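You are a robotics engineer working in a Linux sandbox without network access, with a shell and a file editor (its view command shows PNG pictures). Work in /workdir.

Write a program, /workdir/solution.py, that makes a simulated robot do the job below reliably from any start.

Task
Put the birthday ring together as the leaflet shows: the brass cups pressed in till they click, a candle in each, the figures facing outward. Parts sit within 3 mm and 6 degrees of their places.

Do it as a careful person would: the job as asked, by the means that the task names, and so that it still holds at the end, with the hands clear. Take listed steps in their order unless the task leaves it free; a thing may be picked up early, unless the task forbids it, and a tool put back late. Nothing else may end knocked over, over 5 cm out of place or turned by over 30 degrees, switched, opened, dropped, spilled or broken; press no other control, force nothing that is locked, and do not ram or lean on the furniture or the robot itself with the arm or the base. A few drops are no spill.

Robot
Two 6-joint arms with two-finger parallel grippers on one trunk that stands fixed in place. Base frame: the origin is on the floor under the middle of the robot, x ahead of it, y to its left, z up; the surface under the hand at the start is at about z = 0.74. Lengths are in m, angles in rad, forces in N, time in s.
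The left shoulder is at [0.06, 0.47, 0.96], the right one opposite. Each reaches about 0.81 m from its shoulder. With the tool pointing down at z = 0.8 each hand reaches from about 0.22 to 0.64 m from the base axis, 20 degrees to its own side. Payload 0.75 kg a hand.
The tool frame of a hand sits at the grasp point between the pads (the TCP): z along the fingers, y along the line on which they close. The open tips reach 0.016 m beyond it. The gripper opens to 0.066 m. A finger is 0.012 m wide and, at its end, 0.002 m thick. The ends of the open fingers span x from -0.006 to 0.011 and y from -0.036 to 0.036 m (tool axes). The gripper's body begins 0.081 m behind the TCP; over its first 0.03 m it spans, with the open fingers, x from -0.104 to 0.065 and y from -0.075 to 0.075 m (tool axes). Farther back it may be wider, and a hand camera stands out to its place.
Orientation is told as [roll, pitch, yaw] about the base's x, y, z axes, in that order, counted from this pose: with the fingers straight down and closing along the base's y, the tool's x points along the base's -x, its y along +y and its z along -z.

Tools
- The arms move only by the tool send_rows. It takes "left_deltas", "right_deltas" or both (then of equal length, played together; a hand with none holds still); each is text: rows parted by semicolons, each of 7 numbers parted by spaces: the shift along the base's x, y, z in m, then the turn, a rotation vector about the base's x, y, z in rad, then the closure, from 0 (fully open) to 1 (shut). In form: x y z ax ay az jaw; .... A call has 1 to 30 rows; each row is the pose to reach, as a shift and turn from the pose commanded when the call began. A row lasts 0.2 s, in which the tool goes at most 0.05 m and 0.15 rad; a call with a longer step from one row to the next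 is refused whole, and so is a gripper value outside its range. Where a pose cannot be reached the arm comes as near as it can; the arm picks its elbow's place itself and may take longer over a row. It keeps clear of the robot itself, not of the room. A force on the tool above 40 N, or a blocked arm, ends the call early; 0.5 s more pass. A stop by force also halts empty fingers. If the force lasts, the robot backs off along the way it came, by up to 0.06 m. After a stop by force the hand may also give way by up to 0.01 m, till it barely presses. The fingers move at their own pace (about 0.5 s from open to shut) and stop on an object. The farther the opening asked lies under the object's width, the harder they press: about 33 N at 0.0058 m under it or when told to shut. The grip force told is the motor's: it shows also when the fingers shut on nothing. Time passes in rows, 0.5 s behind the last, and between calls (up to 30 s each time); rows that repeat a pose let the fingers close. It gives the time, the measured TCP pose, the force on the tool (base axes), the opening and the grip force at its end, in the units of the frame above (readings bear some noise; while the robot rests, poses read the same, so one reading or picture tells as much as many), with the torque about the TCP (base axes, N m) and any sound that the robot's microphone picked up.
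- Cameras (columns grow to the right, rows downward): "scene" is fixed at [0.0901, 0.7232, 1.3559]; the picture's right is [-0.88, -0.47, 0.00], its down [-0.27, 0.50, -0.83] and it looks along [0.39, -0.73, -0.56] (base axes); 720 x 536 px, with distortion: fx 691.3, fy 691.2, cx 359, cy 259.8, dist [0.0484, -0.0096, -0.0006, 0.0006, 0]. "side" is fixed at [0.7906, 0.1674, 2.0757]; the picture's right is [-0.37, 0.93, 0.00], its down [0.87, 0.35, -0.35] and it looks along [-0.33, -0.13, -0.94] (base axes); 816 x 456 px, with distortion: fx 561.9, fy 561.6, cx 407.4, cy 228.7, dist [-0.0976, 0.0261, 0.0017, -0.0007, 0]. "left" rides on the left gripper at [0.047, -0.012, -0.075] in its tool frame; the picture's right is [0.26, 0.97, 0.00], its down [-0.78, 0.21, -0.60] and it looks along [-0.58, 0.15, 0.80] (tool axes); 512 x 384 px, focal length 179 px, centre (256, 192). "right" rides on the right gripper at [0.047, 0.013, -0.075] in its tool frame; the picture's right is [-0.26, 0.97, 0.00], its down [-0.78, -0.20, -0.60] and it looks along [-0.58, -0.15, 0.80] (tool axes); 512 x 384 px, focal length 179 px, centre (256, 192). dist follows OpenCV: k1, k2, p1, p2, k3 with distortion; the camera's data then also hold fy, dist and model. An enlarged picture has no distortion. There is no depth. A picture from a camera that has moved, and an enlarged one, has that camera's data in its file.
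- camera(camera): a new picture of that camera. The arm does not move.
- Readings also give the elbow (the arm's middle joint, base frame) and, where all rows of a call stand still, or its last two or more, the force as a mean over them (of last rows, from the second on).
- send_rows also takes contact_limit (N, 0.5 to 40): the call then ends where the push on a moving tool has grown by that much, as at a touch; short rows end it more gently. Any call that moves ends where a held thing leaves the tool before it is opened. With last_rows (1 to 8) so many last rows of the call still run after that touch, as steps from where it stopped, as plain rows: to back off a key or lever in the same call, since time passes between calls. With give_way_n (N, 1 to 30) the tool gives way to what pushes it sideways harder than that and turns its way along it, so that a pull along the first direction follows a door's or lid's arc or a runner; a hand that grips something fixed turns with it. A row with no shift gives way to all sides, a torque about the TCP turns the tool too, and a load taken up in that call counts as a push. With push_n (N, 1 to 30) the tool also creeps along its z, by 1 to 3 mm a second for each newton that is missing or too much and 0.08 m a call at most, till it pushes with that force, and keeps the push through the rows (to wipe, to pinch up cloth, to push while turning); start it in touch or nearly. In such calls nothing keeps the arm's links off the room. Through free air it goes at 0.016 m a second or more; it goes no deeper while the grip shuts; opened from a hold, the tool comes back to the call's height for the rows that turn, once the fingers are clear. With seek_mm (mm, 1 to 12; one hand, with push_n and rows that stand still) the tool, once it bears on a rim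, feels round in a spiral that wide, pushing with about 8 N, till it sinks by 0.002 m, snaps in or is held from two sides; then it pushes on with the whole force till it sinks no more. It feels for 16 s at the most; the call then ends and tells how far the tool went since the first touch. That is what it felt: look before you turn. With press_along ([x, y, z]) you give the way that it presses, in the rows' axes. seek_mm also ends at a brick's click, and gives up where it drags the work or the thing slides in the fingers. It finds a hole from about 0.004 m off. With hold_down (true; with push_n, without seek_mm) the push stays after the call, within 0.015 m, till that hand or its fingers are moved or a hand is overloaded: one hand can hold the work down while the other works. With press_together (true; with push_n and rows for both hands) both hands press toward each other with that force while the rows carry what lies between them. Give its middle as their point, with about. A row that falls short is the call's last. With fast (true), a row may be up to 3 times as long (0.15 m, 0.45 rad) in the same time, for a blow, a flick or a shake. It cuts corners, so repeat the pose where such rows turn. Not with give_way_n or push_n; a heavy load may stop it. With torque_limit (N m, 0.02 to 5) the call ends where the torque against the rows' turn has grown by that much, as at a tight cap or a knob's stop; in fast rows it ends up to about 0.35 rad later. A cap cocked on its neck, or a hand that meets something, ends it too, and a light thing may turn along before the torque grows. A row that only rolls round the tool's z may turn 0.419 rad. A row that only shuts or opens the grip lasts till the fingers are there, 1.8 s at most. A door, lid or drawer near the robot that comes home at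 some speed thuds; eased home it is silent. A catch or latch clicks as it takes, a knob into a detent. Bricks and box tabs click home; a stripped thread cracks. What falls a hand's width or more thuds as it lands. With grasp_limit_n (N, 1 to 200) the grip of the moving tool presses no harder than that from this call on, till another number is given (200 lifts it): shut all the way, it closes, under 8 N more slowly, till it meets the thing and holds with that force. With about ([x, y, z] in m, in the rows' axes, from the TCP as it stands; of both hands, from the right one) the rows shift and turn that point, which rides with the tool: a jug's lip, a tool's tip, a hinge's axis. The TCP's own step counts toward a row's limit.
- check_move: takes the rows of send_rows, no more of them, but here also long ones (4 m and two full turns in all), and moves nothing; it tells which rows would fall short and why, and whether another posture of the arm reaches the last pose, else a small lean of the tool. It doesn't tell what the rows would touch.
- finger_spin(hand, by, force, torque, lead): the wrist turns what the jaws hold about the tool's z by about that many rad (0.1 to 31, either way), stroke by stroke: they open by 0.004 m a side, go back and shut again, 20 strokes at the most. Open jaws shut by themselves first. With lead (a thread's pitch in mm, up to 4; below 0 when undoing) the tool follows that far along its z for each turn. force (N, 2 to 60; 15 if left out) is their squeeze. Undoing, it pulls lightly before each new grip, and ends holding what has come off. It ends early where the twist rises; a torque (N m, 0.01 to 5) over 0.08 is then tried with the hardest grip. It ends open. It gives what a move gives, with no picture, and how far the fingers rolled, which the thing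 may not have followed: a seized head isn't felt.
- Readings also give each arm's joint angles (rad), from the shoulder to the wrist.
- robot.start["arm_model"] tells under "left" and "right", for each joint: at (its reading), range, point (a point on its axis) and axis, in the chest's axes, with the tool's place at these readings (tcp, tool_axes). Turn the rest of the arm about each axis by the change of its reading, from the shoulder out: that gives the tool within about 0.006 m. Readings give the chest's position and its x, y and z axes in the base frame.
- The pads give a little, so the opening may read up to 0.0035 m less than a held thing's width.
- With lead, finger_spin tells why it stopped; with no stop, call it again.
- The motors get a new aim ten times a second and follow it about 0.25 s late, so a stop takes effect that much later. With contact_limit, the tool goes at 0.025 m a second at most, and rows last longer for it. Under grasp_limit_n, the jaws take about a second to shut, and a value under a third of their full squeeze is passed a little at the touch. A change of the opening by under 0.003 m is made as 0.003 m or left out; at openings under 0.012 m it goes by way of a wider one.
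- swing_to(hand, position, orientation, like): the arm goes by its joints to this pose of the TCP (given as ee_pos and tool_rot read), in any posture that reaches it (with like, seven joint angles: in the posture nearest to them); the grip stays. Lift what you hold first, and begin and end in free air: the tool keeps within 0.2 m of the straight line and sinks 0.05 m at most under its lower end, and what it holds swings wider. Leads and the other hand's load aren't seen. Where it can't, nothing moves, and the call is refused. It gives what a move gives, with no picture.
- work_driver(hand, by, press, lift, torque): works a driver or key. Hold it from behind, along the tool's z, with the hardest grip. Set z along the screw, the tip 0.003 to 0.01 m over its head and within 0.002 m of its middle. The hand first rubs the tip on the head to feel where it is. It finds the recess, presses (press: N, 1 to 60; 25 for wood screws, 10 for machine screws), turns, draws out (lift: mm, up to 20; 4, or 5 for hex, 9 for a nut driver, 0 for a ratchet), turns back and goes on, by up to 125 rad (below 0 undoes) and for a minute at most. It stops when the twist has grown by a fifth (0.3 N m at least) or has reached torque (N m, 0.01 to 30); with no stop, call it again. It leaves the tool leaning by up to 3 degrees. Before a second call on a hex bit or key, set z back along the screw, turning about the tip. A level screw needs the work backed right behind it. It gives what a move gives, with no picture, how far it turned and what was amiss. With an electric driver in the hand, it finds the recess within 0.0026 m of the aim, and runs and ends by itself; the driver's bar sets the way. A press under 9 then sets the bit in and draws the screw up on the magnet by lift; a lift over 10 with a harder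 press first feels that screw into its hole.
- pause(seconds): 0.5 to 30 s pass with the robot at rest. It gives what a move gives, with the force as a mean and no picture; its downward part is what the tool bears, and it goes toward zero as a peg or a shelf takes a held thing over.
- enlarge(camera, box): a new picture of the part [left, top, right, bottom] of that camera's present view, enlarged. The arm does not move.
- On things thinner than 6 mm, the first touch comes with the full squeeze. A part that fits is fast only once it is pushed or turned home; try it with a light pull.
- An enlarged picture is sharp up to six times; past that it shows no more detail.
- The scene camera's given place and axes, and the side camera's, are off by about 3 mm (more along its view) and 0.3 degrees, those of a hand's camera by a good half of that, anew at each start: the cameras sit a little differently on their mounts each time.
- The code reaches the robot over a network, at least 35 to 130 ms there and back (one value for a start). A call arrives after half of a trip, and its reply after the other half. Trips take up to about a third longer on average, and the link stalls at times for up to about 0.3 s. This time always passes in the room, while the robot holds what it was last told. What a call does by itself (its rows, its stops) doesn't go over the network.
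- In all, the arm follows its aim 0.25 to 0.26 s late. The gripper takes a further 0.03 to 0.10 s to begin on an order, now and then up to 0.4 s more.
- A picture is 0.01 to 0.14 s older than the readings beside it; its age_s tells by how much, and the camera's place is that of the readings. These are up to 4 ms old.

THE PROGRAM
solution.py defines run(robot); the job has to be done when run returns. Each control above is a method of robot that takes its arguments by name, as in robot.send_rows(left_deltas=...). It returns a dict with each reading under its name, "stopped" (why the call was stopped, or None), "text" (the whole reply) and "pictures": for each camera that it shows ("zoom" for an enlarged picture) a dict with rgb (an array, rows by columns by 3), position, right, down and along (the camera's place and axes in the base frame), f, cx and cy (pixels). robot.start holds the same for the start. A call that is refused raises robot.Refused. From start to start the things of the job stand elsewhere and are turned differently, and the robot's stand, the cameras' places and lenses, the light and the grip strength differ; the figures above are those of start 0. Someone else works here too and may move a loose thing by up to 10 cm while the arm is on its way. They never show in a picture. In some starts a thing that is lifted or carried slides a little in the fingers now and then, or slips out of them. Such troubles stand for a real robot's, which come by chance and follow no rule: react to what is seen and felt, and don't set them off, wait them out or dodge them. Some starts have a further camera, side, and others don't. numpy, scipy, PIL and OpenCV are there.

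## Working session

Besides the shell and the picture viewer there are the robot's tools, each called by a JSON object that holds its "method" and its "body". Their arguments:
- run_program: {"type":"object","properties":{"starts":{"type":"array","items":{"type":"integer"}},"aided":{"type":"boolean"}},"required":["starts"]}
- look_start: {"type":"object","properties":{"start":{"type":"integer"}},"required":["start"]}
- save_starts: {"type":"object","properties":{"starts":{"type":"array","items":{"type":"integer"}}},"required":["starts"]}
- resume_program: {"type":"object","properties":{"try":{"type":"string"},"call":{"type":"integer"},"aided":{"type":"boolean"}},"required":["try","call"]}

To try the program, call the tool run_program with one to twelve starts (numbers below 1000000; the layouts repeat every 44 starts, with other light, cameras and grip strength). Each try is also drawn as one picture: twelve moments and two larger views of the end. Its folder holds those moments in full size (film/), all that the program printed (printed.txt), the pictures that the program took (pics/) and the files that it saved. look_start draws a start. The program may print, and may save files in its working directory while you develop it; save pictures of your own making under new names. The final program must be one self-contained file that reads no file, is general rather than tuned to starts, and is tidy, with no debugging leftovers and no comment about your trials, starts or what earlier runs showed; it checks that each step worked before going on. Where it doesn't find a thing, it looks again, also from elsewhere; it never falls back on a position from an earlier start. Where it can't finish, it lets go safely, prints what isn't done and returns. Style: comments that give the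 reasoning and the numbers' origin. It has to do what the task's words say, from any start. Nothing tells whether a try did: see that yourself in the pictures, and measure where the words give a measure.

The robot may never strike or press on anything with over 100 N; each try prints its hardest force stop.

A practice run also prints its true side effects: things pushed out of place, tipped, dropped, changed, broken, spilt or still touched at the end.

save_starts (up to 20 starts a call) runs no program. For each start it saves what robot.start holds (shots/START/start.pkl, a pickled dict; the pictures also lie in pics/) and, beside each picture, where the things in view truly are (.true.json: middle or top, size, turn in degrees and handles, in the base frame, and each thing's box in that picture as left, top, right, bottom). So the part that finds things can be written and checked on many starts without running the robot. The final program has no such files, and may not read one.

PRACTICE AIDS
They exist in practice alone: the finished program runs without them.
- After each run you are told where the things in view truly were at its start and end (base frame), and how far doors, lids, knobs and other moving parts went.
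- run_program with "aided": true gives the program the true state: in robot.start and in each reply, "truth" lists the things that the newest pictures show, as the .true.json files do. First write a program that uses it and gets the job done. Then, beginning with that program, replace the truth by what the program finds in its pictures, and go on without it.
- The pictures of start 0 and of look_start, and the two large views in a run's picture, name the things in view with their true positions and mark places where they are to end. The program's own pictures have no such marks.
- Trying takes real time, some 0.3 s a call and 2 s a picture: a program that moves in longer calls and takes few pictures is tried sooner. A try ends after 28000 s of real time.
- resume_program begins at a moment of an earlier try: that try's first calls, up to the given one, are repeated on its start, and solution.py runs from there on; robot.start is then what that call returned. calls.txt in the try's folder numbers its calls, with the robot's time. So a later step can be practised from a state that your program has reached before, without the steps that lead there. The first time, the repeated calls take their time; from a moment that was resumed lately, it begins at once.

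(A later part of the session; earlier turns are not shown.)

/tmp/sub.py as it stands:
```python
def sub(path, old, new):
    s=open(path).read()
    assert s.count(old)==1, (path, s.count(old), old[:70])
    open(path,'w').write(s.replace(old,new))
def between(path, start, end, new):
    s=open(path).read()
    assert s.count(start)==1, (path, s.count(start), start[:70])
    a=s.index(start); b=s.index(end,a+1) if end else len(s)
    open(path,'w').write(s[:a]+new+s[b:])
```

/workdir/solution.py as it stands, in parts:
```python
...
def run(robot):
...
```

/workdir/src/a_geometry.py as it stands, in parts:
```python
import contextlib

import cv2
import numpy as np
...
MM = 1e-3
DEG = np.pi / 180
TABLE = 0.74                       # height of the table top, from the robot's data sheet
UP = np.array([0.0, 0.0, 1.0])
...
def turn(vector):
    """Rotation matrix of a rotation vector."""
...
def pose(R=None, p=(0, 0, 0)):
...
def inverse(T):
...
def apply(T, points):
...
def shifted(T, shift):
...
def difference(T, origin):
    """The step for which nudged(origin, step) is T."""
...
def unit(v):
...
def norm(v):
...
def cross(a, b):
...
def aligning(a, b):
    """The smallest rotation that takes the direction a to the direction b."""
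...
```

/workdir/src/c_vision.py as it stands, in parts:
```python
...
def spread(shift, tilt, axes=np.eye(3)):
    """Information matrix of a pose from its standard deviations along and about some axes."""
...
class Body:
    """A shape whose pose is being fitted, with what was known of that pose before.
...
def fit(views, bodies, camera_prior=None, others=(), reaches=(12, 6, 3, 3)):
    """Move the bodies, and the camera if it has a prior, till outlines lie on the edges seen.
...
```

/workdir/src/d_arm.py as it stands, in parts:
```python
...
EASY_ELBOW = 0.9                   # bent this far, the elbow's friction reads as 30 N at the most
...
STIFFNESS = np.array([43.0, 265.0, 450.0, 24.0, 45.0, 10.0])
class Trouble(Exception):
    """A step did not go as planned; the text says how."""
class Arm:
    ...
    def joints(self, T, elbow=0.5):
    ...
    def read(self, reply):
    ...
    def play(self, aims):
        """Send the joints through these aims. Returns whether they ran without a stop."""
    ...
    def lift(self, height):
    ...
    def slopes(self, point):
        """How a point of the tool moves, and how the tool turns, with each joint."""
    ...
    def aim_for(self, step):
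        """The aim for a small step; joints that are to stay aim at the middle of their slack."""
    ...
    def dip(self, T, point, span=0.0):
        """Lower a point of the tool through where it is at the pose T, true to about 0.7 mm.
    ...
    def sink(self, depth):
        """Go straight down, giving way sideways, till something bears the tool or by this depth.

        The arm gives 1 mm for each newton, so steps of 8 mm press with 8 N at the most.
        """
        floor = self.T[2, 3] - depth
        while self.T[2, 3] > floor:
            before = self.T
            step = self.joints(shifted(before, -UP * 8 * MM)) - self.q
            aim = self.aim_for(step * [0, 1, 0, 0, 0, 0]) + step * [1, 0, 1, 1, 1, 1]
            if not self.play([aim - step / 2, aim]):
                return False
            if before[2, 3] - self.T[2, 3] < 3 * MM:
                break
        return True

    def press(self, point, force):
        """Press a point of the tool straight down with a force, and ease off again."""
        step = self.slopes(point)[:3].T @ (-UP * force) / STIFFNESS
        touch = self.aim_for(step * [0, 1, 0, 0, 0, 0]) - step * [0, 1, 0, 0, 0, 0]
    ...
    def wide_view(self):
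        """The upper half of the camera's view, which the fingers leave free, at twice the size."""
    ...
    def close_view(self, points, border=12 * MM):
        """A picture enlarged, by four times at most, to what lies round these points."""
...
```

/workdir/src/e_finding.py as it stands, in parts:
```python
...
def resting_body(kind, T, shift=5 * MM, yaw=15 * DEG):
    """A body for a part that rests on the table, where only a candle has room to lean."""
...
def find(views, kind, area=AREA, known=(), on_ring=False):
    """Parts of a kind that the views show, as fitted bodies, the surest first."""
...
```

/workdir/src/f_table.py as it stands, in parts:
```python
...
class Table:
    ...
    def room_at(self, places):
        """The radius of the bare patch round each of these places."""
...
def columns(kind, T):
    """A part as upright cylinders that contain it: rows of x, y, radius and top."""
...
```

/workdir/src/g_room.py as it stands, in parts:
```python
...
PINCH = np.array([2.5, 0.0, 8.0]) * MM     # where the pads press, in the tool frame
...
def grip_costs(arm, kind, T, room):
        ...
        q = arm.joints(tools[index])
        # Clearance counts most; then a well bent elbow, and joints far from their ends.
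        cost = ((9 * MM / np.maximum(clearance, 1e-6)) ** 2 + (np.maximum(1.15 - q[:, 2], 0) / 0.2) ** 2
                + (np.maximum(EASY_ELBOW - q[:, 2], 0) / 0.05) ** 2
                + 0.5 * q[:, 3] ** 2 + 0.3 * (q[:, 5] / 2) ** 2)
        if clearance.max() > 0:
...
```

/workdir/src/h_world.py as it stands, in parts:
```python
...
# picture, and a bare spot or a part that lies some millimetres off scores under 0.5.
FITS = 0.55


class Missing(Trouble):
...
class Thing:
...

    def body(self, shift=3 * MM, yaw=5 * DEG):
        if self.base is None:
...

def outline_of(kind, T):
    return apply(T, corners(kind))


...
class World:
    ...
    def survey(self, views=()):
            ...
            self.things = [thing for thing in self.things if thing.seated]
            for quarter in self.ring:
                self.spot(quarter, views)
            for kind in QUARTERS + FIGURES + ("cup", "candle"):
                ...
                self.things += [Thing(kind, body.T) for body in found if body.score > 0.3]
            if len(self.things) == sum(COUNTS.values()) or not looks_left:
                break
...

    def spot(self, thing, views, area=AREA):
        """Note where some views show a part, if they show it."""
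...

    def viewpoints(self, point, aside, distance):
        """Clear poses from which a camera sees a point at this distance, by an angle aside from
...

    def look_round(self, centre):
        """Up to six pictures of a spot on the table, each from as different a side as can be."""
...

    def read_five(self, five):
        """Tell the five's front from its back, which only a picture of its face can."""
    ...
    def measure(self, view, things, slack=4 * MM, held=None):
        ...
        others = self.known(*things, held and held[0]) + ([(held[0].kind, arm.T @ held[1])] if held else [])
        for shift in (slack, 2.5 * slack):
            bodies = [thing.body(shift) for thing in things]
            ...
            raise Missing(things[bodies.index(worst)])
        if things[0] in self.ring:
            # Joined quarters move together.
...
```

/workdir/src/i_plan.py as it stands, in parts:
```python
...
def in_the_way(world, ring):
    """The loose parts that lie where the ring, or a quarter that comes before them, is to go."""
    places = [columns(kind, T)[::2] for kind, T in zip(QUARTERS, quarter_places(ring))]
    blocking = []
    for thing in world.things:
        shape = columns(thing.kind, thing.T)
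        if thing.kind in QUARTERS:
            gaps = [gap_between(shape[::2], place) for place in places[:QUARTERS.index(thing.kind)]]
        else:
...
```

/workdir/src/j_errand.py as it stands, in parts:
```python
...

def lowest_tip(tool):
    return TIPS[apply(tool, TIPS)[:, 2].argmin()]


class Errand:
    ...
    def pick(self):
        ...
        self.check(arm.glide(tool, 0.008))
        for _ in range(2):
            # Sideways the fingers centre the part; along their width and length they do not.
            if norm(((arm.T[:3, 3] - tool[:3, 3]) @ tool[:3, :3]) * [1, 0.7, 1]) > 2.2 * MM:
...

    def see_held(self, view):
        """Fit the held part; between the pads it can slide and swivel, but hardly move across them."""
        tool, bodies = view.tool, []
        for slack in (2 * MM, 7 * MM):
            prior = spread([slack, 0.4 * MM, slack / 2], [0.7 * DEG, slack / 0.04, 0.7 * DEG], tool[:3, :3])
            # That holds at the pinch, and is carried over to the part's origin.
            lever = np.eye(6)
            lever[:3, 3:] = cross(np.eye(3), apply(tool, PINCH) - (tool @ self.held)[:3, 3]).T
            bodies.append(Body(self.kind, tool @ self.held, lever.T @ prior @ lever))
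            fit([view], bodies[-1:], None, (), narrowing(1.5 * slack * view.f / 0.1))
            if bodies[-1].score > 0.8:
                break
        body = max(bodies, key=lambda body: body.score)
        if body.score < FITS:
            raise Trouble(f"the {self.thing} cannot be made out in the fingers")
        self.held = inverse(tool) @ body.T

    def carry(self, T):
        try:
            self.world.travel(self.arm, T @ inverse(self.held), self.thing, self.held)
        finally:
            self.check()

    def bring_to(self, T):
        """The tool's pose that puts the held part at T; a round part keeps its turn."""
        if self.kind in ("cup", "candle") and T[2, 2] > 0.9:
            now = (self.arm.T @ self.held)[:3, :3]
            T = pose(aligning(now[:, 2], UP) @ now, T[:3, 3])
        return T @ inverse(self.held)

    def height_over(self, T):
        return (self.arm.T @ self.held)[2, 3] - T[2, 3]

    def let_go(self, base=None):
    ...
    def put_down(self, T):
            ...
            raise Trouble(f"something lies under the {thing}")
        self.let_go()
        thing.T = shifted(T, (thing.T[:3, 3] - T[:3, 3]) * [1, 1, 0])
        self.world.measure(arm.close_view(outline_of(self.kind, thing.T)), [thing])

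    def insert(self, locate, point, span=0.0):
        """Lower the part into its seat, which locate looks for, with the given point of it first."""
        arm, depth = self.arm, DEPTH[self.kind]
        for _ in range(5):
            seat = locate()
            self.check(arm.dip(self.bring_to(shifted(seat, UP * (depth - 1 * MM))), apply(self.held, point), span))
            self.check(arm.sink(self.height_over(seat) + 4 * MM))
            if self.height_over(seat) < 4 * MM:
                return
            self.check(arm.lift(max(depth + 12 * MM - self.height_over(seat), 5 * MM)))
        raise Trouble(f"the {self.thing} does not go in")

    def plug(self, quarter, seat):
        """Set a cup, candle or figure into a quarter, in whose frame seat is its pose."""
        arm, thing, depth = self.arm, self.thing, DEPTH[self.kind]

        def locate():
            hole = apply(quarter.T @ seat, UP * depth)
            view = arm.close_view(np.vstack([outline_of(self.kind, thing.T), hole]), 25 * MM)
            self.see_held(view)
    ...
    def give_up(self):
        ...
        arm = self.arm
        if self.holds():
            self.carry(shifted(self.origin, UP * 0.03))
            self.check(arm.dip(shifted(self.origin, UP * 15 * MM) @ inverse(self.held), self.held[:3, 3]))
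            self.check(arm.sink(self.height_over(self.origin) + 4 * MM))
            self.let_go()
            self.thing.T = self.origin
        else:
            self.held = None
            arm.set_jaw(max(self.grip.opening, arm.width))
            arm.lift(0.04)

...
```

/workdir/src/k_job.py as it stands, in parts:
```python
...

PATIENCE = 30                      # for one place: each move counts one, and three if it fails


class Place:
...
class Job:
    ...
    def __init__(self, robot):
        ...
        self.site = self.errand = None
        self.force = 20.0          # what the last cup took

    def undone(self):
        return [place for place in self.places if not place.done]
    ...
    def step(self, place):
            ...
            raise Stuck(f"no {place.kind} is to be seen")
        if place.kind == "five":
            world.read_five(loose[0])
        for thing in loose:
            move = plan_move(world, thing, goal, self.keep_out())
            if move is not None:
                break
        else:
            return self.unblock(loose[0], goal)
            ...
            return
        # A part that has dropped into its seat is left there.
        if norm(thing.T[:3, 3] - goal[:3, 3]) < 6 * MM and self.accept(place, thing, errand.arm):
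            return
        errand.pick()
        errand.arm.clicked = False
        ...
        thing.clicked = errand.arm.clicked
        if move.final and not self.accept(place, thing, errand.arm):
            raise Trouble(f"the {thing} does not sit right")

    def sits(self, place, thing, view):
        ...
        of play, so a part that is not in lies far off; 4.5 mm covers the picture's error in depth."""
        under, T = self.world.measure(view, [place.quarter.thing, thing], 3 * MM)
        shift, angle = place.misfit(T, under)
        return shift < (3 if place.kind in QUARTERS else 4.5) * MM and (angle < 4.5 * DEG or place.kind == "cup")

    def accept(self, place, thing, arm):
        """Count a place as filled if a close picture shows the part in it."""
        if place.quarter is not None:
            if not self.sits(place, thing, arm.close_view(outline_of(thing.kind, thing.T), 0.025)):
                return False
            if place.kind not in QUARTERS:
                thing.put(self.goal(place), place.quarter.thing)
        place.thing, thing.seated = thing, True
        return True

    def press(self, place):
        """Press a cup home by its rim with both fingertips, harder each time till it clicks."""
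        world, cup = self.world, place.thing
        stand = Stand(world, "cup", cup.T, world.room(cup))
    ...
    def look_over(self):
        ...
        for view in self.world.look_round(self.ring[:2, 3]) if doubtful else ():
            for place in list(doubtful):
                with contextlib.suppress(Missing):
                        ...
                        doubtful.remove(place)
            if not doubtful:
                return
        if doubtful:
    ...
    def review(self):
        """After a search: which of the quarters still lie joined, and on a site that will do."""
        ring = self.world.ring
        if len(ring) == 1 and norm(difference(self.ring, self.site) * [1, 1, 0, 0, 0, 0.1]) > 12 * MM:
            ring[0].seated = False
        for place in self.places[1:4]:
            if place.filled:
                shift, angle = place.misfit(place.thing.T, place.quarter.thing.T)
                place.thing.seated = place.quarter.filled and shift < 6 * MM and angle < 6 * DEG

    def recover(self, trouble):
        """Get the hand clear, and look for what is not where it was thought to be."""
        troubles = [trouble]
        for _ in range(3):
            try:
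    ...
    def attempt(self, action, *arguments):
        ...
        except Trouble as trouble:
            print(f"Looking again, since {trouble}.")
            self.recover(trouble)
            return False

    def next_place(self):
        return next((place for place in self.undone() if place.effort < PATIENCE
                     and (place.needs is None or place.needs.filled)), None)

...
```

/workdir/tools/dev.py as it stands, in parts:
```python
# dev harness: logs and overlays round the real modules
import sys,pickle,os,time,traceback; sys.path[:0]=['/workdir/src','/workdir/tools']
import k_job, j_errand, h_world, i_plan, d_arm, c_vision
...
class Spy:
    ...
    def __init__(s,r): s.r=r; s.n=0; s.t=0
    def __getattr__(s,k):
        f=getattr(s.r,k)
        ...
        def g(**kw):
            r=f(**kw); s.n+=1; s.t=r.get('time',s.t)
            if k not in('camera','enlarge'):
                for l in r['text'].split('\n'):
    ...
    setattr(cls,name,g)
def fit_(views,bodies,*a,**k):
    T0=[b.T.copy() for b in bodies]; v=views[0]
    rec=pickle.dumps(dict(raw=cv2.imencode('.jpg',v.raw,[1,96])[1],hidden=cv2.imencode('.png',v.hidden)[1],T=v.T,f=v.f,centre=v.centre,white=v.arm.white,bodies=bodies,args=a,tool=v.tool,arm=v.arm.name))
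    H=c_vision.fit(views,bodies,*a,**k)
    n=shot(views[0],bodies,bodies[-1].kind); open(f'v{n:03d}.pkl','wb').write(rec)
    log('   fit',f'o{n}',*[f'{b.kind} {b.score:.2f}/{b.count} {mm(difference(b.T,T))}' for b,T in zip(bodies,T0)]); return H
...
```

```bash
cd /workdir; cat > /tmp/p3.py <<'E'
import sys; sys.path[:0]=['/workdir/tools']
from sub import *
S='/workdir/src/'
d=S+'d_arm.py'
between(d,'''        """Go straight down, giving way sideways''','''    def press(self''','''        """Go straight down, giving way sideways, till something bears the tool or by this depth.

        The arm gives 0.3 mm a newton near its shoulder and 1.2 mm far out; no step presses with
        more than 11 N.
        """
        floor = self.T[2, 3] - depth
        stride = min(8 * MM, 11 * (self.slopes(np.zeros(3))[2] ** 2 / STIFFNESS).sum())
        while self.T[2, 3] > floor:
            before = self.T
            step = self.joints(shifted(before, -UP * stride)) - self.q
            aim = self.aim_for(step * [0, 1, 0, 0, 0, 0]) + step * [1, 0, 1, 1, 1, 1]
            if not self.play([aim - step / 2, aim]):
                return False
            if before[2, 3] - self.T[2, 3] < 0.375 * stride:
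                break
        return True

''')
g=S+'g_room.py'
sub(g,'''        # Clearance counts most; then a well bent elbow, and joints far from their ends.''','''        # Clearance counts most; then an elbow neither stretched nor folded, and a straight wrist.''')
sub(g,'''                + (np.maximum(EASY_ELBOW - q[:, 2], 0) / 0.05) ** 2
''','''                + (np.maximum(EASY_ELBOW - q[:, 2], 0) / 0.05) ** 2 + (np.maximum(q[:, 2] - 2.1, 0) / 0.3) ** 2
''')
h=S+'h_world.py'
between(h,'''            for quarter in self.ring:
                self.spot(quarter, views)''','''            if len(self.things) == sum''','''            self.spot_ring(views)
            for kind in QUARTERS + FIGURES + ("cup", "candle"):
                if wanted := COUNTS[kind] - len(self.of_kind(kind)):
                    self.things += [Thing(kind, T) for T in self.sought(views, kind, AREA, 0.4)[:wanted]]
''')
between(h,'''    def spot(self, thing''','''    def viewpoints''','''    def sought(self, views, kind, area, least, *lost):
        """The poses at which some views show parts of a kind that are not known, the likeliest first.

        Other brass things look much like a cup on its side. So a part counts as less likely where
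        it does not stand upright, or where something foreign stood before.
        """
        def belief(body):
            upright = body.T[2, 2] > 0.9
            foreign = self.table and not self.table.room_at(body.T[:2, 3]) and not (upright and kind == "candle")
            return body.score * body.colour_score * (1 if upright else 0.6) * (0.5 if foreign else 1)

        known = self.known(*lost)
        taken, poses = [T for other, T in known if other == kind], []
        for body in sorted(find(views, kind, area, known, bool(self.ring)), key=belief, reverse=True):
            middle = CORES[kind].mean(0)
            if body.score > least and belief(body) > 0.27 and all(
                    norm(apply(T, middle) - apply(body.T, middle)) > 15 * MM for T in taken + poses):
                poses.append(body.T)
        return poses

    def spot(self, thing, views, area):
        """Note where some views show a loose part, if they show it."""
        found = self.sought(views, thing.kind, area, FITS, thing)
        if found:
            thing.put(found[0])
        return bool(found)

    def spot_ring(self, views, area=AREA):
        """Note where some views show the joined quarters, if they do. From afar one of them may be
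        fitted a centimetre along its arc, so all move as the middlemost does, unless they lie apart."""
        ring = self.ring
        seen = {quarter: T for quarter in ring for T in self.sought(views, quarter.kind, area, FITS, *ring)[:1]}
        if not seen:
            return False
        moves = [T @ inverse(quarter.T) for quarter, T in seen.items()]
        places = np.array([quarter.T[:3, 3] for quarter in ring])
        move = min(moves, key=lambda a: sum(norm(apply(a, places) - apply(b, places)).sum() for b in moves))
        for quarter in ring:
            quarter.T = move @ quarter.T
            if norm(seen.get(quarter, quarter.T)[:2, 3] - quarter.T[:2, 3]) > APART:
                quarter.T = seen[quarter]
        return len(seen) >= min(len(ring), 3)

''')
sub(h,'''FITS = 0.55
''','''FITS = 0.55
APART = 20 * MM                    # quarters that are seen this far from their joint have left it
''')
between(h,'''    def look_round(self''','''    def read_five''','''    def look_from(self, point, distance):
        """Bring a camera to this distance from a point, each time from as different a side as can
        be, six times at the most. Yields the arm."""
        options, sights = self.viewpoints(point, 14 * DEG, distance), []

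        def worth(option):
            arm, T, sight = option
            effort = 0.04 * norm(arm.joints(T) - arm.q) + 0.1 * (arm is not self.working)
            return (norm(sight - sights).min() if sights else -0.5 * norm(sight + UP)) - effort

        for _ in range(min(len(options), 6)):
            arm, T, sight = max(options, key=worth)
            sights.append(sight)
            self.go_and_look(arm, T)
            yield arm

    def look_round(self, centre):
        return (arm.wide_view() for arm in self.look_from(np.r_[centre[:2], TABLE], 0.27))

    def close_looks(self, point, outline):
        """Close pictures of a point: from where the hand is, if it is near, and from two more sides."""
        if self.working and norm(self.working.T[:3, 3] - point) < 0.1:
            yield self.working.close_view(outline, 0.025)
        for _, arm in zip(range(2), self.look_from(point, 0.18)):
            yield arm.close_view(outline, 0.025)

    def find_again(self, thing):
        """Search for a part round where it was last, and then everywhere. If it is one of the
        joined quarters, the others will have moved with it."""
        joined = thing.seated = thing in self.ring
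        centre, views = np.mean([part.T[:2, 3] for part in (self.ring if joined else [thing])], 0), []
        area = (np.maximum(centre - 0.2, AREA[0]), np.minimum(centre + 0.2, AREA[1]))
        for view in self.look_round(centre):
            views.append(view)
            if len(views) % 3 == 0 and (self.spot_ring(views, area) if joined else self.spot(thing, views, area)):
                return
        self.survey()

''')
between(h,'''        for shift in (slack, 2.5 * slack):''','''        if things[0] in self.ring:''','''        # A fit finds a small part from 4 mm off, so where it fails it starts anew from all round.
        starts = [(np.zeros(3), slack), (np.zeros(3), 2.5 * slack)]
        starts += [(np.r_[offset, 0] * MM, slack) for radius, count in ((5, 7), (10, 13))
                   for offset in arc(0, 0, radius, 0, 360, count)[1:]]
        results = []
        for offset, shift in starts:
            bodies = [thing.body(shift, offset) for thing in things]
            fit([view], bodies, CAMERA_SPREAD, others, narrowing(shift * view.f / view.depth(things[0].T[:3, 3])))
            results.append((min(bodies, key=lambda body: body.score), bodies, arm.tool(view.q) @ inverse(view.tool)))
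            view.place()
            if results[-1][0].score > FITS + 0.15 or not results[-1][0].count:
                break
        worst, bodies, own = max(results, key=lambda result: result[0].score)
        if worst.score < FITS:
            raise Missing(things[bodies.index(worst)])
''')
between(h,'''    def body(self, shift''','''

def outline_of''','''    def body(self, shift, offset):
        """A body to fit, which starts at an offset and may lie about shift from there."""
        T, yaw = shifted(self.T, offset), 5 * DEG
        if self.base is None:
            return resting_body(self.kind, T, shift, yaw)
        return Body(self.kind, T, spread(shift, [3 * DEG, 3 * DEG, yaw]), DEPTH[self.kind] + 0.5 * MM)
''')
i=S+'i_plan.py'
sub(i,'''    places = [columns(kind, T)[::2] for kind, T in zip(QUARTERS, quarter_places(ring))]
''','''    places = [columns(kind, T)[::2] for kind, T in zip(QUARTERS, quarter_places(ring))]
    joined = len(world.ring)
''')
sub(i,"for place in places[:QUARTERS.index(thing.kind)]]","for place in places[joined:QUARTERS.index(thing.kind)]]")
j=S+'j_errand.py'
sub(j,'''        for _ in range(2):
            # Sideways''','''        for _ in range(5):
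            # Sideways''')
between(j,'''    def see_held(self, view):''','''    def carry(self''','''    def see_held(self, view):
        """Fit the held part; between the pads it can slide and swivel, but hardly move across them."""
        tool = view.tool

        def fitted(T, x=0.0, z=0.0, swivel=0.0, twist=0.7 * DEG):
            pinch = apply(tool, PINCH)
            T = pose(turn(tool[:3, 1] * swivel), pinch + tool[:3, :3] @ [x, 0, z]) @ shifted(T, -pinch)
            prior = spread([2 * MM, 0.4 * MM, 1.3 * MM], [twist, 3 * DEG, twist], tool[:3, :3])
            # That holds at the pinch, and is carried over to the part's origin.
            lever = np.eye(6)
            lever[:3, 3:] = cross(np.eye(3), pinch - T[:3, 3]).T
            body = Body(self.kind, T, lever.T @ prior @ lever)
            fit([view], [body], None, (), narrowing(3 * MM * view.f / 0.1))
            return body

        body = fitted(tool @ self.held)
        for _ in range(3):
            if body.score > 0.94:
                break
            # A part that has slid by more than 3 mm is found only from a start that is nearer to it.
            starts = itertools.product((0, -4 * MM, 4 * MM), (0, 4 * MM), (0, -8 * DEG, 8 * DEG))
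            best = max((fitted(body.T, *start, 1.5 * DEG) for start in starts), key=lambda body: body.score)
            if best.score < body.score + 0.05:
                break
            body = best
        if body.score < FITS:
            raise Trouble(f"the {self.thing} cannot be made out in the fingers")
        self.held = inverse(tool) @ body.T

''')
between(j,'''    def bring_to(self''','''    def height_over''','''    def bring_to(self, T):
        """The tool's pose that puts the held part at T, or at the nearest pose that looks the same."""
        now = self.arm.T @ self.held
        if self.kind in ("cup", "candle") and T[2, 2] > 0.9:
            T = pose(aligning(now[:3, 2], T[:3, 2]) @ now[:3, :3], T[:3, 3])
        else:
            T = min(twins(self.kind, T), key=lambda twin: norm(difference(twin, now)[3:]))
        return T @ inverse(self.held)

''')
between(j,'''    def insert(self''','''    def plug(self''','''    def insert(self, locate, point, span=0.0):
        """Lower the part into its seat, which locate looks for, with the given point of it first."""
        arm, depth = self.arm, DEPTH[self.kind]
        for offset in TRIES:
            seat = locate()
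            entry = shifted(seat, np.r_[offset, depth - 1 * MM])
            self.check(arm.dip(self.bring_to(entry), apply(self.held, point), span))
            self.check(arm.sink(self.height_over(seat) + 4 * MM))
            if self.height_over(seat) < 4.5 * MM:
                return
            # The part stands on the rim of its seat. That tells its height, and so its distance
            # along the line of sight, which is what a picture tells least well.
            sight = unit(apply(arm.T @ self.held, point) - (arm.T @ arm.eye)[:3, 3])
            lower = 0.6 * np.clip(self.height_over(seat) - depth + 1 * MM, -3 * MM, 3 * MM)
            self.held = shifted(self.held, sight @ arm.T[:3, :3] * lower / max(-sight[2], 0.6))
            self.check(arm.lift(max(depth + 12 * MM - self.height_over(seat), 5 * MM)))
        raise Trouble(f"the {self.thing} does not go in")

''')
sub(j,'''

def lowest_tip''','''# The chamfers take a part from 2 mm off. After three misses at the middle, it is tried round it.
TRIES = np.vstack([np.zeros((3, 2)), arc(0, 0, 1.5, 0, 576, 5)]) * MM


def lowest_tip''')
between(j,'''        if self.holds():
            self.carry(shifted(self.origin''','''            self.let_go()
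            self.thing.T = self.origin''','''        if self.holds():
            self.carry(shifted(self.origin, UP * 0.03))
            with contextlib.suppress(Trouble):
                self.see_held(arm.close_view(outline_of(self.kind, self.thing.T)))
            if self.kind == "candle" and self.origin[2, 2] > 0.9:
                self.insert(lambda: self.origin, np.zeros(3))      # into the hole in its rack
            else:
                self.check(arm.dip(self.bring_to(shifted(self.origin, UP * 15 * MM)), self.held[:3, 3]))
                self.check(arm.sink(self.height_over(self.origin) + 4 * MM))
''')
sub(S+'a_geometry.py','import contextlib\n','import contextlib\nimport itertools\n')
k=S+'k_job.py'
sub(k,'''PATIENCE = 30                      # for one place: each move counts one, and three if it fails
''','''PATIENCE = 30                      # for one place: each move counts one, and three if it fails
SETBACKS = 25                      # after so many in all, more trying is likelier to do harm than good
''')
sub(k,'''        self.force = 20.0          # what the last cup took
''','''        self.force = 20.0          # what the last cup took
        self.setbacks = 0
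''')
sub(k,'''        if place.kind == "five":
            world.read_five(loose[0])
''','''        if place.kind == "five":
            world.read_five(loose[0])
        # A part that is in its place already, as one that has dropped into it, is left there.
        off = difference(loose[0].T, goal) * [1, 1, 1, 0, 0, 0.05 * (place.kind in QUARTERS)]
        if norm(off) < 10 * MM and self.accept(place, loose[0]):
            return
''')
sub(k,'''        # A part that has dropped into its seat is left there.
        if norm(thing.T[:3, 3] - goal[:3, 3]) < 6 * MM and self.accept(place, thing, errand.arm):
            return
''','')
sub(k,'''        if move.final and not self.accept(place, thing, errand.arm):
            raise Trouble(f"the {thing} does not sit right")''','''        if move.final and not self.accept(place, thing):
            raise Missing(thing, "does not sit right")''')
between(k,'''        under, T = self.world.measure(view, [place.quarter''','''            if place.kind not in QUARTERS:
                thing.put(self.goal''','''        try:
            under, T = self.world.measure(view, [place.quarter.thing, thing], 3 * MM)
        except Missing:
            return False
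        shift, angle = place.misfit(T, under)
        return shift < (3 if place.kind in QUARTERS else 4.5) * MM and (angle < 4.5 * DEG or place.kind == "cup")

    def accept(self, place, thing):
        """Count a place as filled if a close picture shows the part in it."""
        if place.quarter is not None:
            foot = apply(thing.T, KNOB * (place.kind in QUARTERS))
            outline = outline_of(thing.kind, thing.T)
            if place.kind in QUARTERS:
                outline = outline[norm(outline - foot) < 0.05]
            if not any(self.sits(place, thing, view) for view in self.world.close_looks(foot + UP * 0.02, outline)):
                return False
''')
between(k,'''            for place in list(doubtful):''','''            if not doubtful:
                return''','''            doubtful = [place for place in doubtful if not self.sits(place, place.thing, view)]
''')
between(k,'''        """After a search: which''','''    def recover''','''        """After a search: which of the quarters still lie joined, and on a site that will do.
        Once they carry something, they are not taken up again."""
        ring = self.world.ring
        if any(place.filled for place in self.places[4:]):
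            return
        for place in self.places[1:4]:
            if place.filled:
                shift, _ = place.misfit(place.thing.T, place.quarter.thing.T)
                place.thing.seated = place.quarter.filled and shift < APART * 0.75
        if ring and len(self.world.ring) == 1:
            ring[0].seated = norm(difference(self.ring, self.site) * [1, 1, 0, 0, 0, 0.1]) < APART

''')
sub(k,'''            print(f"Looking again, since {trouble}.")
            self.recover(trouble)
            return False
''','''            print(f"Looking again, since {trouble}.")
            self.recover(trouble)
        self.setbacks += 1
        if self.setbacks == SETBACKS:
            raise Trouble("too much has gone wrong")
        return False
''')
E
python3 /tmp/p3.py && cd src && python3 -c "import k_job" && python3 -m pyflakes k_job.py 2>&1 | grep -v 'may be undefined\|unable to detect' | head; grep -n 'truth' /workdir/tools/*.py | head -5; python3 - <<'E'
import json
print(json.load(open('/workdir/shots/0/pics/000_scene.true.json')) if 0 else open(__import__('glob').glob('/workdir/shots/0/**/*scene*.true.json',recursive=True)[0]).read()[:600])
E
```

```text
python3.13: No module named pyflakes
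/workdir/tools/calib_data.py:7:    TB=[b for b in truth_bodies(L['truth'])]
/workdir/tools/dbg.py:13:def truth_bodies(truth):
/workdir/tools/dbg.py:15:    for t in truth:
/workdir/tools/exp_survey.py:8:    A=[Arm(robot,h) for h in('right','left')]; L=dict(truth=robot.start.get('truth'),views=[])
/workdir/tools/t_col.py:7:    arms,V=load(s); parts,c=calib(arms,V,lambda *a:0); TB=truth_bodies(things(s)); G=gauge(parts,TB)
{"time_s": 0.0, "things": [{"name": "ring quarter", "centre": [0.537, 0.026, 0.749], "size": [0.148, 0.062, 0.018], "yaw": -174.0, "tilt": 0, "foot_top_z": [0.74, 0.758], "box": [275, 266, 366, 311]}, {"name": "ring quarter", "centre": [0.508, 0.255, 0.749], "size": [0.148, 0.062, 0.018], "yaw": -63.0, "tilt": 0, "foot_top_z": [0.74, 0.758], "box": [214, 343, 274, 439]}, {"name": "ring quarter", "centre": [0.338, -0.029, 0.749], "size": [0.148, 0.062, 0.018], "yaw": 105.0, "tilt": 0, "foot_top_z": [0.74, 0.758], "box": [430, 270, 481, 341]}, {"name": "ring quarter", "centre": [0.32, 0.249, 0.7
```

```bash
cd /workdir; cat > tools/build.py <<'E'
# concatenates src/*.py into one file:  python3 tools/build.py [OUT]
import glob,re,sys
parts=[open('/workdir/src/header.txt').read().rstrip('\n')+'\n']
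for i,f in enumerate(sorted(glob.glob('/workdir/src/[a-z]_*.py'))):
    s=re.sub(r'^from [a-z]_\w+ import \*\n+','',open(f).read())
    parts.append(('\n' if i==0 else '\n\n')+s.rstrip('\n')+'\n')
out=sys.argv[1] if len(sys.argv)>1 else '/workdir/solution.py'
open(out,'w').write(''.join(parts)); compile(''.join(parts),out,'exec'); print(out,sum(p.count('\n') for p in parts),'lines')
E
cat > src/header.txt <<'E'
"""Puts the birthday ring together: four quarters, five cups, five candles and three figures.

The hands' own cameras do all the seeing. A first tour over the table finds the parts and shows how
far each arm truly lies from its readings. Then the leaflet's steps are done in their order, each as
look, pick, look, place and look again; whatever has moved, slid or dropped is searched for anew.
"""
E
cat > tools/stub.sh <<'E'
#!/bin/bash
# stub.sh [RUN CALL] : dev harness as solution.py
if [ -n "$1" ]; then a=", '/workdir/runs/$1/j$2.pkl', $2"; fi
printf "import sys; sys.path[:0]=['/workdir/tools']\nimport dev\ndef run(robot): dev.main(robot$a)\n" > /workdir/solution.py
E
cat > tools/sum.sh <<'E'
#!/bin/bash
# sum.sh NNN : troubles of a batch
for d in /workdir/runs/$1_start*; do echo "== $(basename $d) $(grep END $d/log.txt | cut -c1-150) dips $(grep -c '   dip' $d/log.txt)"; grep -E 'PRINT|>>.*(stopped|thud|left the tool)|Traceback|Error|MOVED' $d/log.txt | sed 's/PRINT Looking again, since//' | cut -c1-130 | uniq -c | head -${2:-12}; done
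E
chmod +x tools/*.sh; tools/stub.sh; python3 tools/build.py /tmp/built.py
python3 - <<'E'
import sys; sys.path[:0]=['/workdir/tools']
from sub import *
f='/workdir/tools/dev.py'
sub(f,'''            if k not in('camera','enlarge'):''','''            s.truth(r)
            if k not in('camera','enlarge'):''')
sub(f,'''    def __getattr__(s,k):''','''    seen=[]
    def truth(s,r):
        t=r.get('truth') or []
        if isinstance(t,dict): t=t.get('things',[])
        tcp=[np.array(r[h+'_ee_pos']) for h in('left','right') if h+'_ee_pos' in r]
        for x in t:
            c=np.array(x['centre']); n=x['name']
            if any(n==m and norm(c-d)<0.006 for m,d in s.seen): continue
            job=JOB[0]; e=job and job.errand
            if e and e.held is not None and norm(c-e.arm.T[:3,3])<0.07: continue
            s.seen.append((n,c))
            if job and job.world.table is not None:
                near=min([norm(apply(th.T,CORES[th.kind].mean(0))[:2]-c[:2]) for th in job.world.things if th.kind in n.split() or (th.kind in QUARTERS and 'quarter' in n)],default=1)
                if near>0.015: log('MOVED',s.n,n,c.round(3).tolist(),'tilt',x.get('tilt'),'from belief %.0f mm'%(near*1000))
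    def __getattr__(s,k):''')
sub(f,'''def fit_(views,bodies,*a,**k):
''','''LAST=[None]
def fit_(views,bodies,*a,**k):
    if LAST[0]==(id(views[0]),ROBOT[0].n,tuple(b.kind for b in bodies)):
        H=c_vision.fit(views,bodies,*a,**k); sc=min(b.score for b in bodies)
        if sc>LAST[1]+.05: LAST[1]=sc; log('     refit',f'o{shot(views[0],bodies,bodies[-1].kind)}',*[f'{b.kind} {b.score:.2f}/{b.count} {mm(difference(b.T,T))}' for b,T in zip(bodies,LAST[2])])
        return H
''')
sub(f,'''    n=shot(views[0],bodies,bodies[-1].kind);''','''    LAST[:]=[(id(v),ROBOT[0].n,tuple(b.kind for b in bodies)) if bodies[0].kind!='five' or a[0] is not None or not a[1] else None,min(b.score for b in bodies),T0]
    n=shot(views[0],bodies,bodies[-1].kind);''')
E
```

```text
/tmp/built.py 2429 lines
```

{"method": "run_program", "body": {"starts": [3,5,4,6], "aided": true}}

```text
start 3: the program ran to its end; ended at 812 s after 529 calls; force stops 1, the hardest at 43 N; side effects: none; picture: runs/030_start3/film.png
truly, at the start (base frame, m): ring quarter middle [0.523, -0.04, 0.749], turned 91.0 degrees; ring quarter middle [0.323, 0.094, 0.749], turned 120.0 degrees; ring quarter middle [0.39, -0.089, 0.749], turned 54.0 degrees; ring quarter middle [0.492, 0.131, 0.749], turned -54.0 degrees; birthday candle middle [0.574, -0.225, 0.785], turned -177.0 degrees; birthday candle middle [0.576, -0.264, 0.785], turned -177.0 degrees; birthday candle middle [0.578, -0.303, 0.785], turned -177.0 degrees; birthday candle middle [0.581, -0.342, 0.785], turned -177.0 degrees; birthday candle middle [0.583, -0.381, 0.785], turned -177.0 degrees; heart figure middle [0.564, -0.44, 0.764], turned 157.0 degrees; flower figure middle [0.316, -0.369, 0.768], turned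 140.0 degrees; five figure middle [0.415, -0.277, 0.771], turned -6.0 degrees; brass candle cup middle [0.286, -0.096, 0.752], turned -163.0 degrees; brass candle cup middle [0.377, -0.329, 0.752], turned -102.0 degrees; brass candle cup middle [0.52, -0.373, 0.752], turned -84.0 degrees; brass candle cup middle [0.318, -0.244, 0.752], turned 51.0 degrees
truly, at the end (base frame, m): ring quarter middle [0.354, 0.026, 0.749], turned 1.0 degrees; ring quarter middle [0.281, -0.048, 0.749], turned 91.0 degrees; ring quarter middle [0.355, -0.122, 0.749], turned -179.0 degrees; ring quarter middle [0.429, -0.047, 0.749], turned -90.0 degrees; birthday candle middle [0.385, 0.029, 0.798], turned 151.0 degrees; birthday candle middle [0.278, -0.017, 0.798], turned 165.0 degrees; birthday candle middle [0.279, -0.08, 0.798], turned 144.0 degrees; birthday candle middle [0.387, -0.124, 0.798], turned 153.0 degrees; birthday candle middle [0.431, -0.078, 0.798], turned -146.0 degrees; heart figure middle [0.431, -0.015, 0.771], turned -67.0 degrees; flower figure middle [0.323, 0.028, 0.775], turned 25.0 degrees; five figure middle [0.324, -0.124, 0.778], turned -22.0 degrees; brass candle cup middle [0.385, 0.029, 0.761], turned -33.0 degrees; brass candle cup middle [0.387, -0.124, 0.761], turned -112.0 degrees; brass candle cup middle [0.431, -0.078, 0.761], turned -120.0 degrees; brass candle cup middle [0.279, -0.08, 0.761], turned 66.0 degrees
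undone 0

start 5: the program ran to its end; ended at 996 s after 617 calls; force stops 0; side effects: none; picture: runs/030_start5/film.png
truly, at the start (base frame, m): ring quarter middle [0.539, 0.066, 0.749], turned -88.0 degrees; ring quarter middle [0.55, 0.373, 0.749], turned -177.0 degrees; ring quarter middle [0.339, 0.066, 0.749], turned 6.0 degrees; ring quarter middle [0.386, 0.228, 0.749], turned -114.0 degrees; birthday candle middle [0.544, -0.059, 0.785], turned -166.0 degrees; birthday candle middle [0.553, -0.097, 0.785], turned -166.0 degrees; birthday candle middle [0.562, -0.135, 0.785], turned -166.0 degrees; birthday candle middle [0.572, -0.173, 0.785], turned -166.0 degrees; birthday candle middle [0.581, -0.211, 0.785], turned -166.0 degrees; heart figure middle [0.314, -0.225, 0.764], turned -34.0 degrees; flower figure middle [0.538, 0.212, 0.768], turned 70.0 degrees; five figure middle [0.656, -0.218, 0.771], turned 66.0 degrees; brass candle cup middle [0.33, -0.139, 0.752], turned 41.0 degrees; brass candle cup middle [0.283, 0.158, 0.752], turned 93.0 degrees; brass candle cup middle [0.399, -0.069, 0.752], turned 8.0 degrees; brass candle cup middle [0.272, -0.108, 0.752], turned -110.0 degrees
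truly, at the end (base frame, m): ring quarter middle [0.274, 0.031, 0.749], turned 91.0 degrees; ring quarter middle [0.351, -0.039, 0.749], turned -177.0 degrees; ring quarter middle [0.423, 0.039, 0.749], turned -89.0 degrees; ring quarter middle [0.346, 0.109, 0.749], turned 3.0 degrees; birthday candle middle [0.271, 0.063, 0.798], turned -98.0 degrees; birthday candle middle [0.32, -0.042, 0.798], turned 10.0 degrees; birthday candle middle [0.383, -0.039, 0.798], turned -67.0 degrees; birthday candle middle [0.425, 0.07, 0.798], turned -81.0 degrees; birthday candle middle [0.378, 0.113, 0.798], turned -141.0 degrees; heart figure middle [0.315, 0.109, 0.771], turned 24.0 degrees; flower figure middle [0.273, -0.001, 0.775], turned 113.0 degrees; five figure middle [0.426, 0.007, 0.778], turned 69.0 degrees; brass candle cup middle [0.382, -0.039, 0.761], turned 34.0 degrees; brass candle cup middle [0.271, 0.063, 0.761], turned 95.0 degrees; brass candle cup middle [0.425, 0.07, 0.761], turned -179.0 degrees; brass candle cup middle [0.319, -0.043, 0.761], turned -102.0 degrees
undone 0

start 4: the program ran to its end; ended at 835 s after 536 calls; force stops 0; side effects: none; picture: runs/030_start4/film.png
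truly, at the start (base frame, m): ring quarter middle [0.568, -0.118, 0.749], turned 86.0 degrees; ring quarter middle [0.463, 0.205, 0.749], turned -173.0 degrees; ring quarter middle [0.31, 0.024, 0.749], turned -99.0 degrees; ring quarter middle [0.503, 0.055, 0.749], turned 155.0 degrees; birthday candle middle [0.575, -0.254, 0.785], turned 180.0 degrees; birthday candle middle [0.575, -0.293, 0.785], turned 180.0 degrees; birthday candle middle [0.575, -0.332, 0.785], turned 180.0 degrees; birthday candle middle [0.575, -0.371, 0.785], turned 180.0 degrees; birthday candle middle [0.575, -0.41, 0.785], turned 180.0 degrees; heart figure middle [0.512, -0.411, 0.764], turned 19.0 degrees; flower figure middle [0.457, -0.09, 0.768], turned -27.0 degrees; five figure middle [0.524, -0.361, 0.771], turned 95.0 degrees; brass candle cup middle [0.289, -0.133, 0.752], turned -4.0 degrees; brass candle cup middle [0.363, -0.189, 0.752], turned 135.0 degrees; brass candle cup middle [0.355, -0.286, 0.752], turned 19.0 degrees; brass candle cup middle [0.487, -0.188, 0.752], turned 144.0 degrees
truly, at the end (base frame, m): ring quarter middle [0.395, -0.069, 0.749], turned -149.0 degrees; ring quarter middle [0.421, 0.032, 0.749], turned -60.0 degrees; ring quarter middle [0.32, 0.058, 0.749], turned 31.0 degrees; ring quarter middle [0.295, -0.044, 0.749], turned 121.0 degrees; birthday candle middle [0.37, -0.088, 0.798], turned 159.0 degrees; birthday candle middle [0.439, 0.007, 0.798], turned -67.0 degrees; birthday candle middle [0.407, 0.061, 0.798], turned -57.0 degrees; birthday candle middle [0.292, 0.044, 0.798], turned -57.0 degrees; birthday candle middle [0.277, -0.018, 0.798], turned -113.0 degrees; heart figure middle [0.309, -0.072, 0.771], turned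 142.0 degrees; flower figure middle [0.424, -0.055, 0.775], turned 54.0 degrees; five figure middle [0.346, 0.077, 0.778], turned -171.0 degrees; brass candle cup middle [0.37, -0.088, 0.761], turned -12.0 degrees; brass candle cup middle [0.407, 0.061, 0.761], turned -54.0 degrees; brass candle cup middle [0.276, -0.018, 0.761], turned 46.0 degrees; brass candle cup middle [0.292, 0.044, 0.761], turned 150.0 degrees
undone 0

start 6: the program ran to its end; ended at 1109 s after 687 calls; force stops 0; side effects: none; picture: runs/030_start6/film.png
truly, at the start (base frame, m): ring quarter middle [0.447, 0.096, 0.749], turned 159.0 degrees; ring quarter middle [0.461, 0.261, 0.749], turned 33.0 degrees; ring quarter middle [0.271, 0.007, 0.749], turned -62.0 degrees; ring quarter middle [0.287, 0.319, 0.749], turned 144.0 degrees; birthday candle middle [0.531, -0.083, 0.785], turned 168.0 degrees; birthday candle middle [0.523, -0.121, 0.785], turned 168.0 degrees; birthday candle middle [0.515, -0.159, 0.785], turned 168.0 degrees; birthday candle middle [0.507, -0.197, 0.785], turned 168.0 degrees; birthday candle middle [0.499, -0.235, 0.785], turned 168.0 degrees; heart figure middle [0.342, -0.258, 0.764], turned -23.0 degrees; flower figure middle [0.351, -0.152, 0.768], turned 74.0 degrees; five figure middle [0.375, -0.042, 0.771], turned -43.0 degrees; brass candle cup middle [0.268, 0.167, 0.752], turned -110.0 degrees; brass candle cup middle [0.259, -0.177, 0.752], turned 36.0 degrees; brass candle cup middle [0.224, -0.119, 0.752], turned 100.0 degrees; brass candle cup middle [0.447, -0.017, 0.752], turned -34.0 degrees
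truly, at the end (base frame, m): ring quarter middle [0.342, 0.057, 0.749], turned -26.0 degrees; ring quarter middle [0.241, 0.024, 0.749], turned 62.0 degrees; ring quarter middle [0.274, -0.074, 0.749], turned 154.0 degrees; ring quarter middle [0.374, -0.042, 0.749], turned -118.0 degrees; birthday candle middle [0.371, 0.045, 0.798], turned 147.0 degrees; birthday candle middle [0.253, 0.054, 0.798], turned 161.0 degrees; birthday candle middle [0.224, -0.002, 0.798], turned 117.0 degrees; birthday candle middle [0.301, -0.09, 0.798], turned 146.0 degrees; birthday candle middle [0.362, -0.07, 0.798], turned -169.0 degrees; heart figure middle [0.391, -0.014, 0.771], turned -96.0 degrees; flower figure middle [0.315, 0.073, 0.775], turned 176.0 degrees; five figure middle [0.244, -0.062, 0.778], turned -48.0 degrees; brass candle cup middle [0.253, 0.054, 0.761], turned -133.0 degrees; brass candle cup middle [0.301, -0.09, 0.761], turned 81.0 degrees; brass candle cup middle [0.224, -0.002, 0.761], turned -74.0 degrees; brass candle cup middle [0.371, 0.045, 0.761], turned -26.0 degrees
undone 0
```

```bash
cd /workdir; tools/sum.sh 030
```

```text
== 030_start3 END 529 t 812.3 cpu 46 [] dips 26
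      1 MOVED 71 ring quarter [0.327, 0.16, 0.764] tilt 0 from belief 65 mm
      1 MOVED 87 brass candle cup [0.483, -0.159, 0.767] tilt 1 from belief 113 mm
      1 MOVED 102 ring quarter [0.405, -0.01, 0.792] tilt 19 from belief 75 mm
      1 MOVED 120 ring quarter [0.277, -0.047, 0.78] tilt 1 from belief 109 mm
      1 MOVED 175 ring quarter [0.427, -0.049, 0.784] tilt 0 from belief 102 mm
      1 MOVED 192 ring quarter [0.469, -0.006, 0.782] tilt 0 from belief 115 mm
      1 MOVED 218 brass candle cup [0.444, -0.061, 0.794] tilt 21 from belief 106 mm
      1 MOVED 219 brass candle cup [0.388, 0.029, 0.783] tilt 2 from belief 212 mm
      1 MOVED 284 brass candle cup [0.278, -0.085, 0.781] tilt 1 from belief 65 mm
      1 MOVED 319 brass candle cup [0.388, -0.122, 0.784] tilt 1 from belief 116 mm
      1     >> 334 send_rows stopped in row 8 (right hand): the force on the tool passed its limit at 43 N (the readings are from after th
      1 MOVED 343 brass candle cup [0.43, -0.08, 0.783] tilt 0 from belief 62 mm
== 030_start4 END 536 t 834.7 cpu 46 [] dips 25
      1 MOVED 72 flower figure [0.292, -0.201, 0.784] tilt 1 from belief 197 mm
      1 MOVED 88 ring quarter [0.395, -0.073, 0.779] tilt 1 from belief 122 mm
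      1 MOVED 109 ring quarter [0.434, 0.059, 0.792] tilt 4 from belief 66 mm
      1 MOVED 110 ring quarter [0.421, 0.025, 0.781] tilt 0 from belief 82 mm
      1 MOVED 112 ring quarter [0.479, 0.025, 0.822] tilt 0 from belief 32 mm
      1 MOVED 144 ring quarter [0.28, -0.007, 0.783] tilt 0 from belief 75 mm
      1 MOVED 168 ring quarter [0.29, -0.05, 0.78] tilt 1 from belief 105 mm
      1 MOVED 170 ring quarter [0.334, 0.028, 0.783] tilt 0 from belief 29 mm
      1 MOVED 173 ring quarter [0.253, -0.111, 0.823] tilt 0 from belief 141 mm
      1 MOVED 194 brass candle cup [0.365, -0.092, 0.782] tilt 1 from belief 91 mm
      1 MOVED 257 brass candle cup [0.409, -0.024, 0.802] tilt 15 from belief 37 mm
      1 MOVED 258 brass candle cup [0.406, 0.054, 0.783] tilt 0 from belief 65 mm
== 030_start5 END 617 t 995.4 cpu 53 [] dips 27
      1 MOVED 73 ring quarter [0.381, 0.195, 0.799] tilt 5 from belief 35 mm
      1 MOVED 74 ring quarter [0.356, 0.331, 0.8] tilt 1 from belief 104 mm
      1 MOVED 92 brass candle cup [0.383, -0.196, 0.767] tilt 1 from belief 85 mm
      1 MOVED 108 ring quarter [0.336, 0.038, 0.791] tilt 10 from belief 197 mm
      1 MOVED 109 ring quarter [0.277, 0.04, 0.764] tilt 1 from belief 216 mm
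      1 MOVED 123 ring quarter [0.349, -0.035, 0.813] tilt 1 from belief 115 mm
      1 MOVED 128 ring quarter [0.349, -0.032, 0.775] tilt 1 from belief 64 mm
      1 MOVED 141 ring quarter [0.431, 0.343, 0.749] tilt 0 from belief 101 mm
      1 MOVED 142 ring quarter [0.441, 0.341, 0.749] tilt 0 from belief 111 mm
      1  the yellow quarter is not where it was.
      1 MOVED 173 ring quarter [0.431, 0.061, 0.786] tilt 0 from belief 131 mm
      1 MOVED 199 ring quarter [0.356, 0.126, 0.787] tilt 1 from belief 106 mm
== 030_start6 END 687 t 1109.4 cpu 65 [] dips 36
      1 MOVED 72 ring quarter [0.382, -0.357, 0.832] tilt 1 from belief 373 mm
      1 MOVED 73 ring quarter [0.382, -0.357, 0.764] tilt 1 from belief 373 mm
      1 MOVED 90 five figure [0.349, 0.107, 0.788] tilt 10 from belief 154 mm
      1 MOVED 91 five figure [0.329, 0.161, 0.785] tilt 7 from belief 211 mm
      1 MOVED 96 five figure [0.352, 0.144, 0.749] tilt 96 from belief 20 mm
      1  the five is not where it was.
      1 MOVED 136 ring quarter [0.241, 0.023, 0.782] tilt 1 from belief 110 mm
      1 MOVED 138 ring quarter [0.241, -0.036, 0.781] tilt 1 from belief 62 mm
      1 MOVED 158 ring quarter [0.269, -0.075, 0.783] tilt 1 from belief 104 mm
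      1 MOVED 160 ring quarter [0.268, 0.003, 0.782] tilt 1 from belief 35 mm
      1 MOVED 182 ring quarter [0.369, -0.018, 0.813] tilt 2 from belief 70 mm
      1 MOVED 185 ring quarter [0.288, -0.05, 0.821] tilt 0 from belief 38 mm
```

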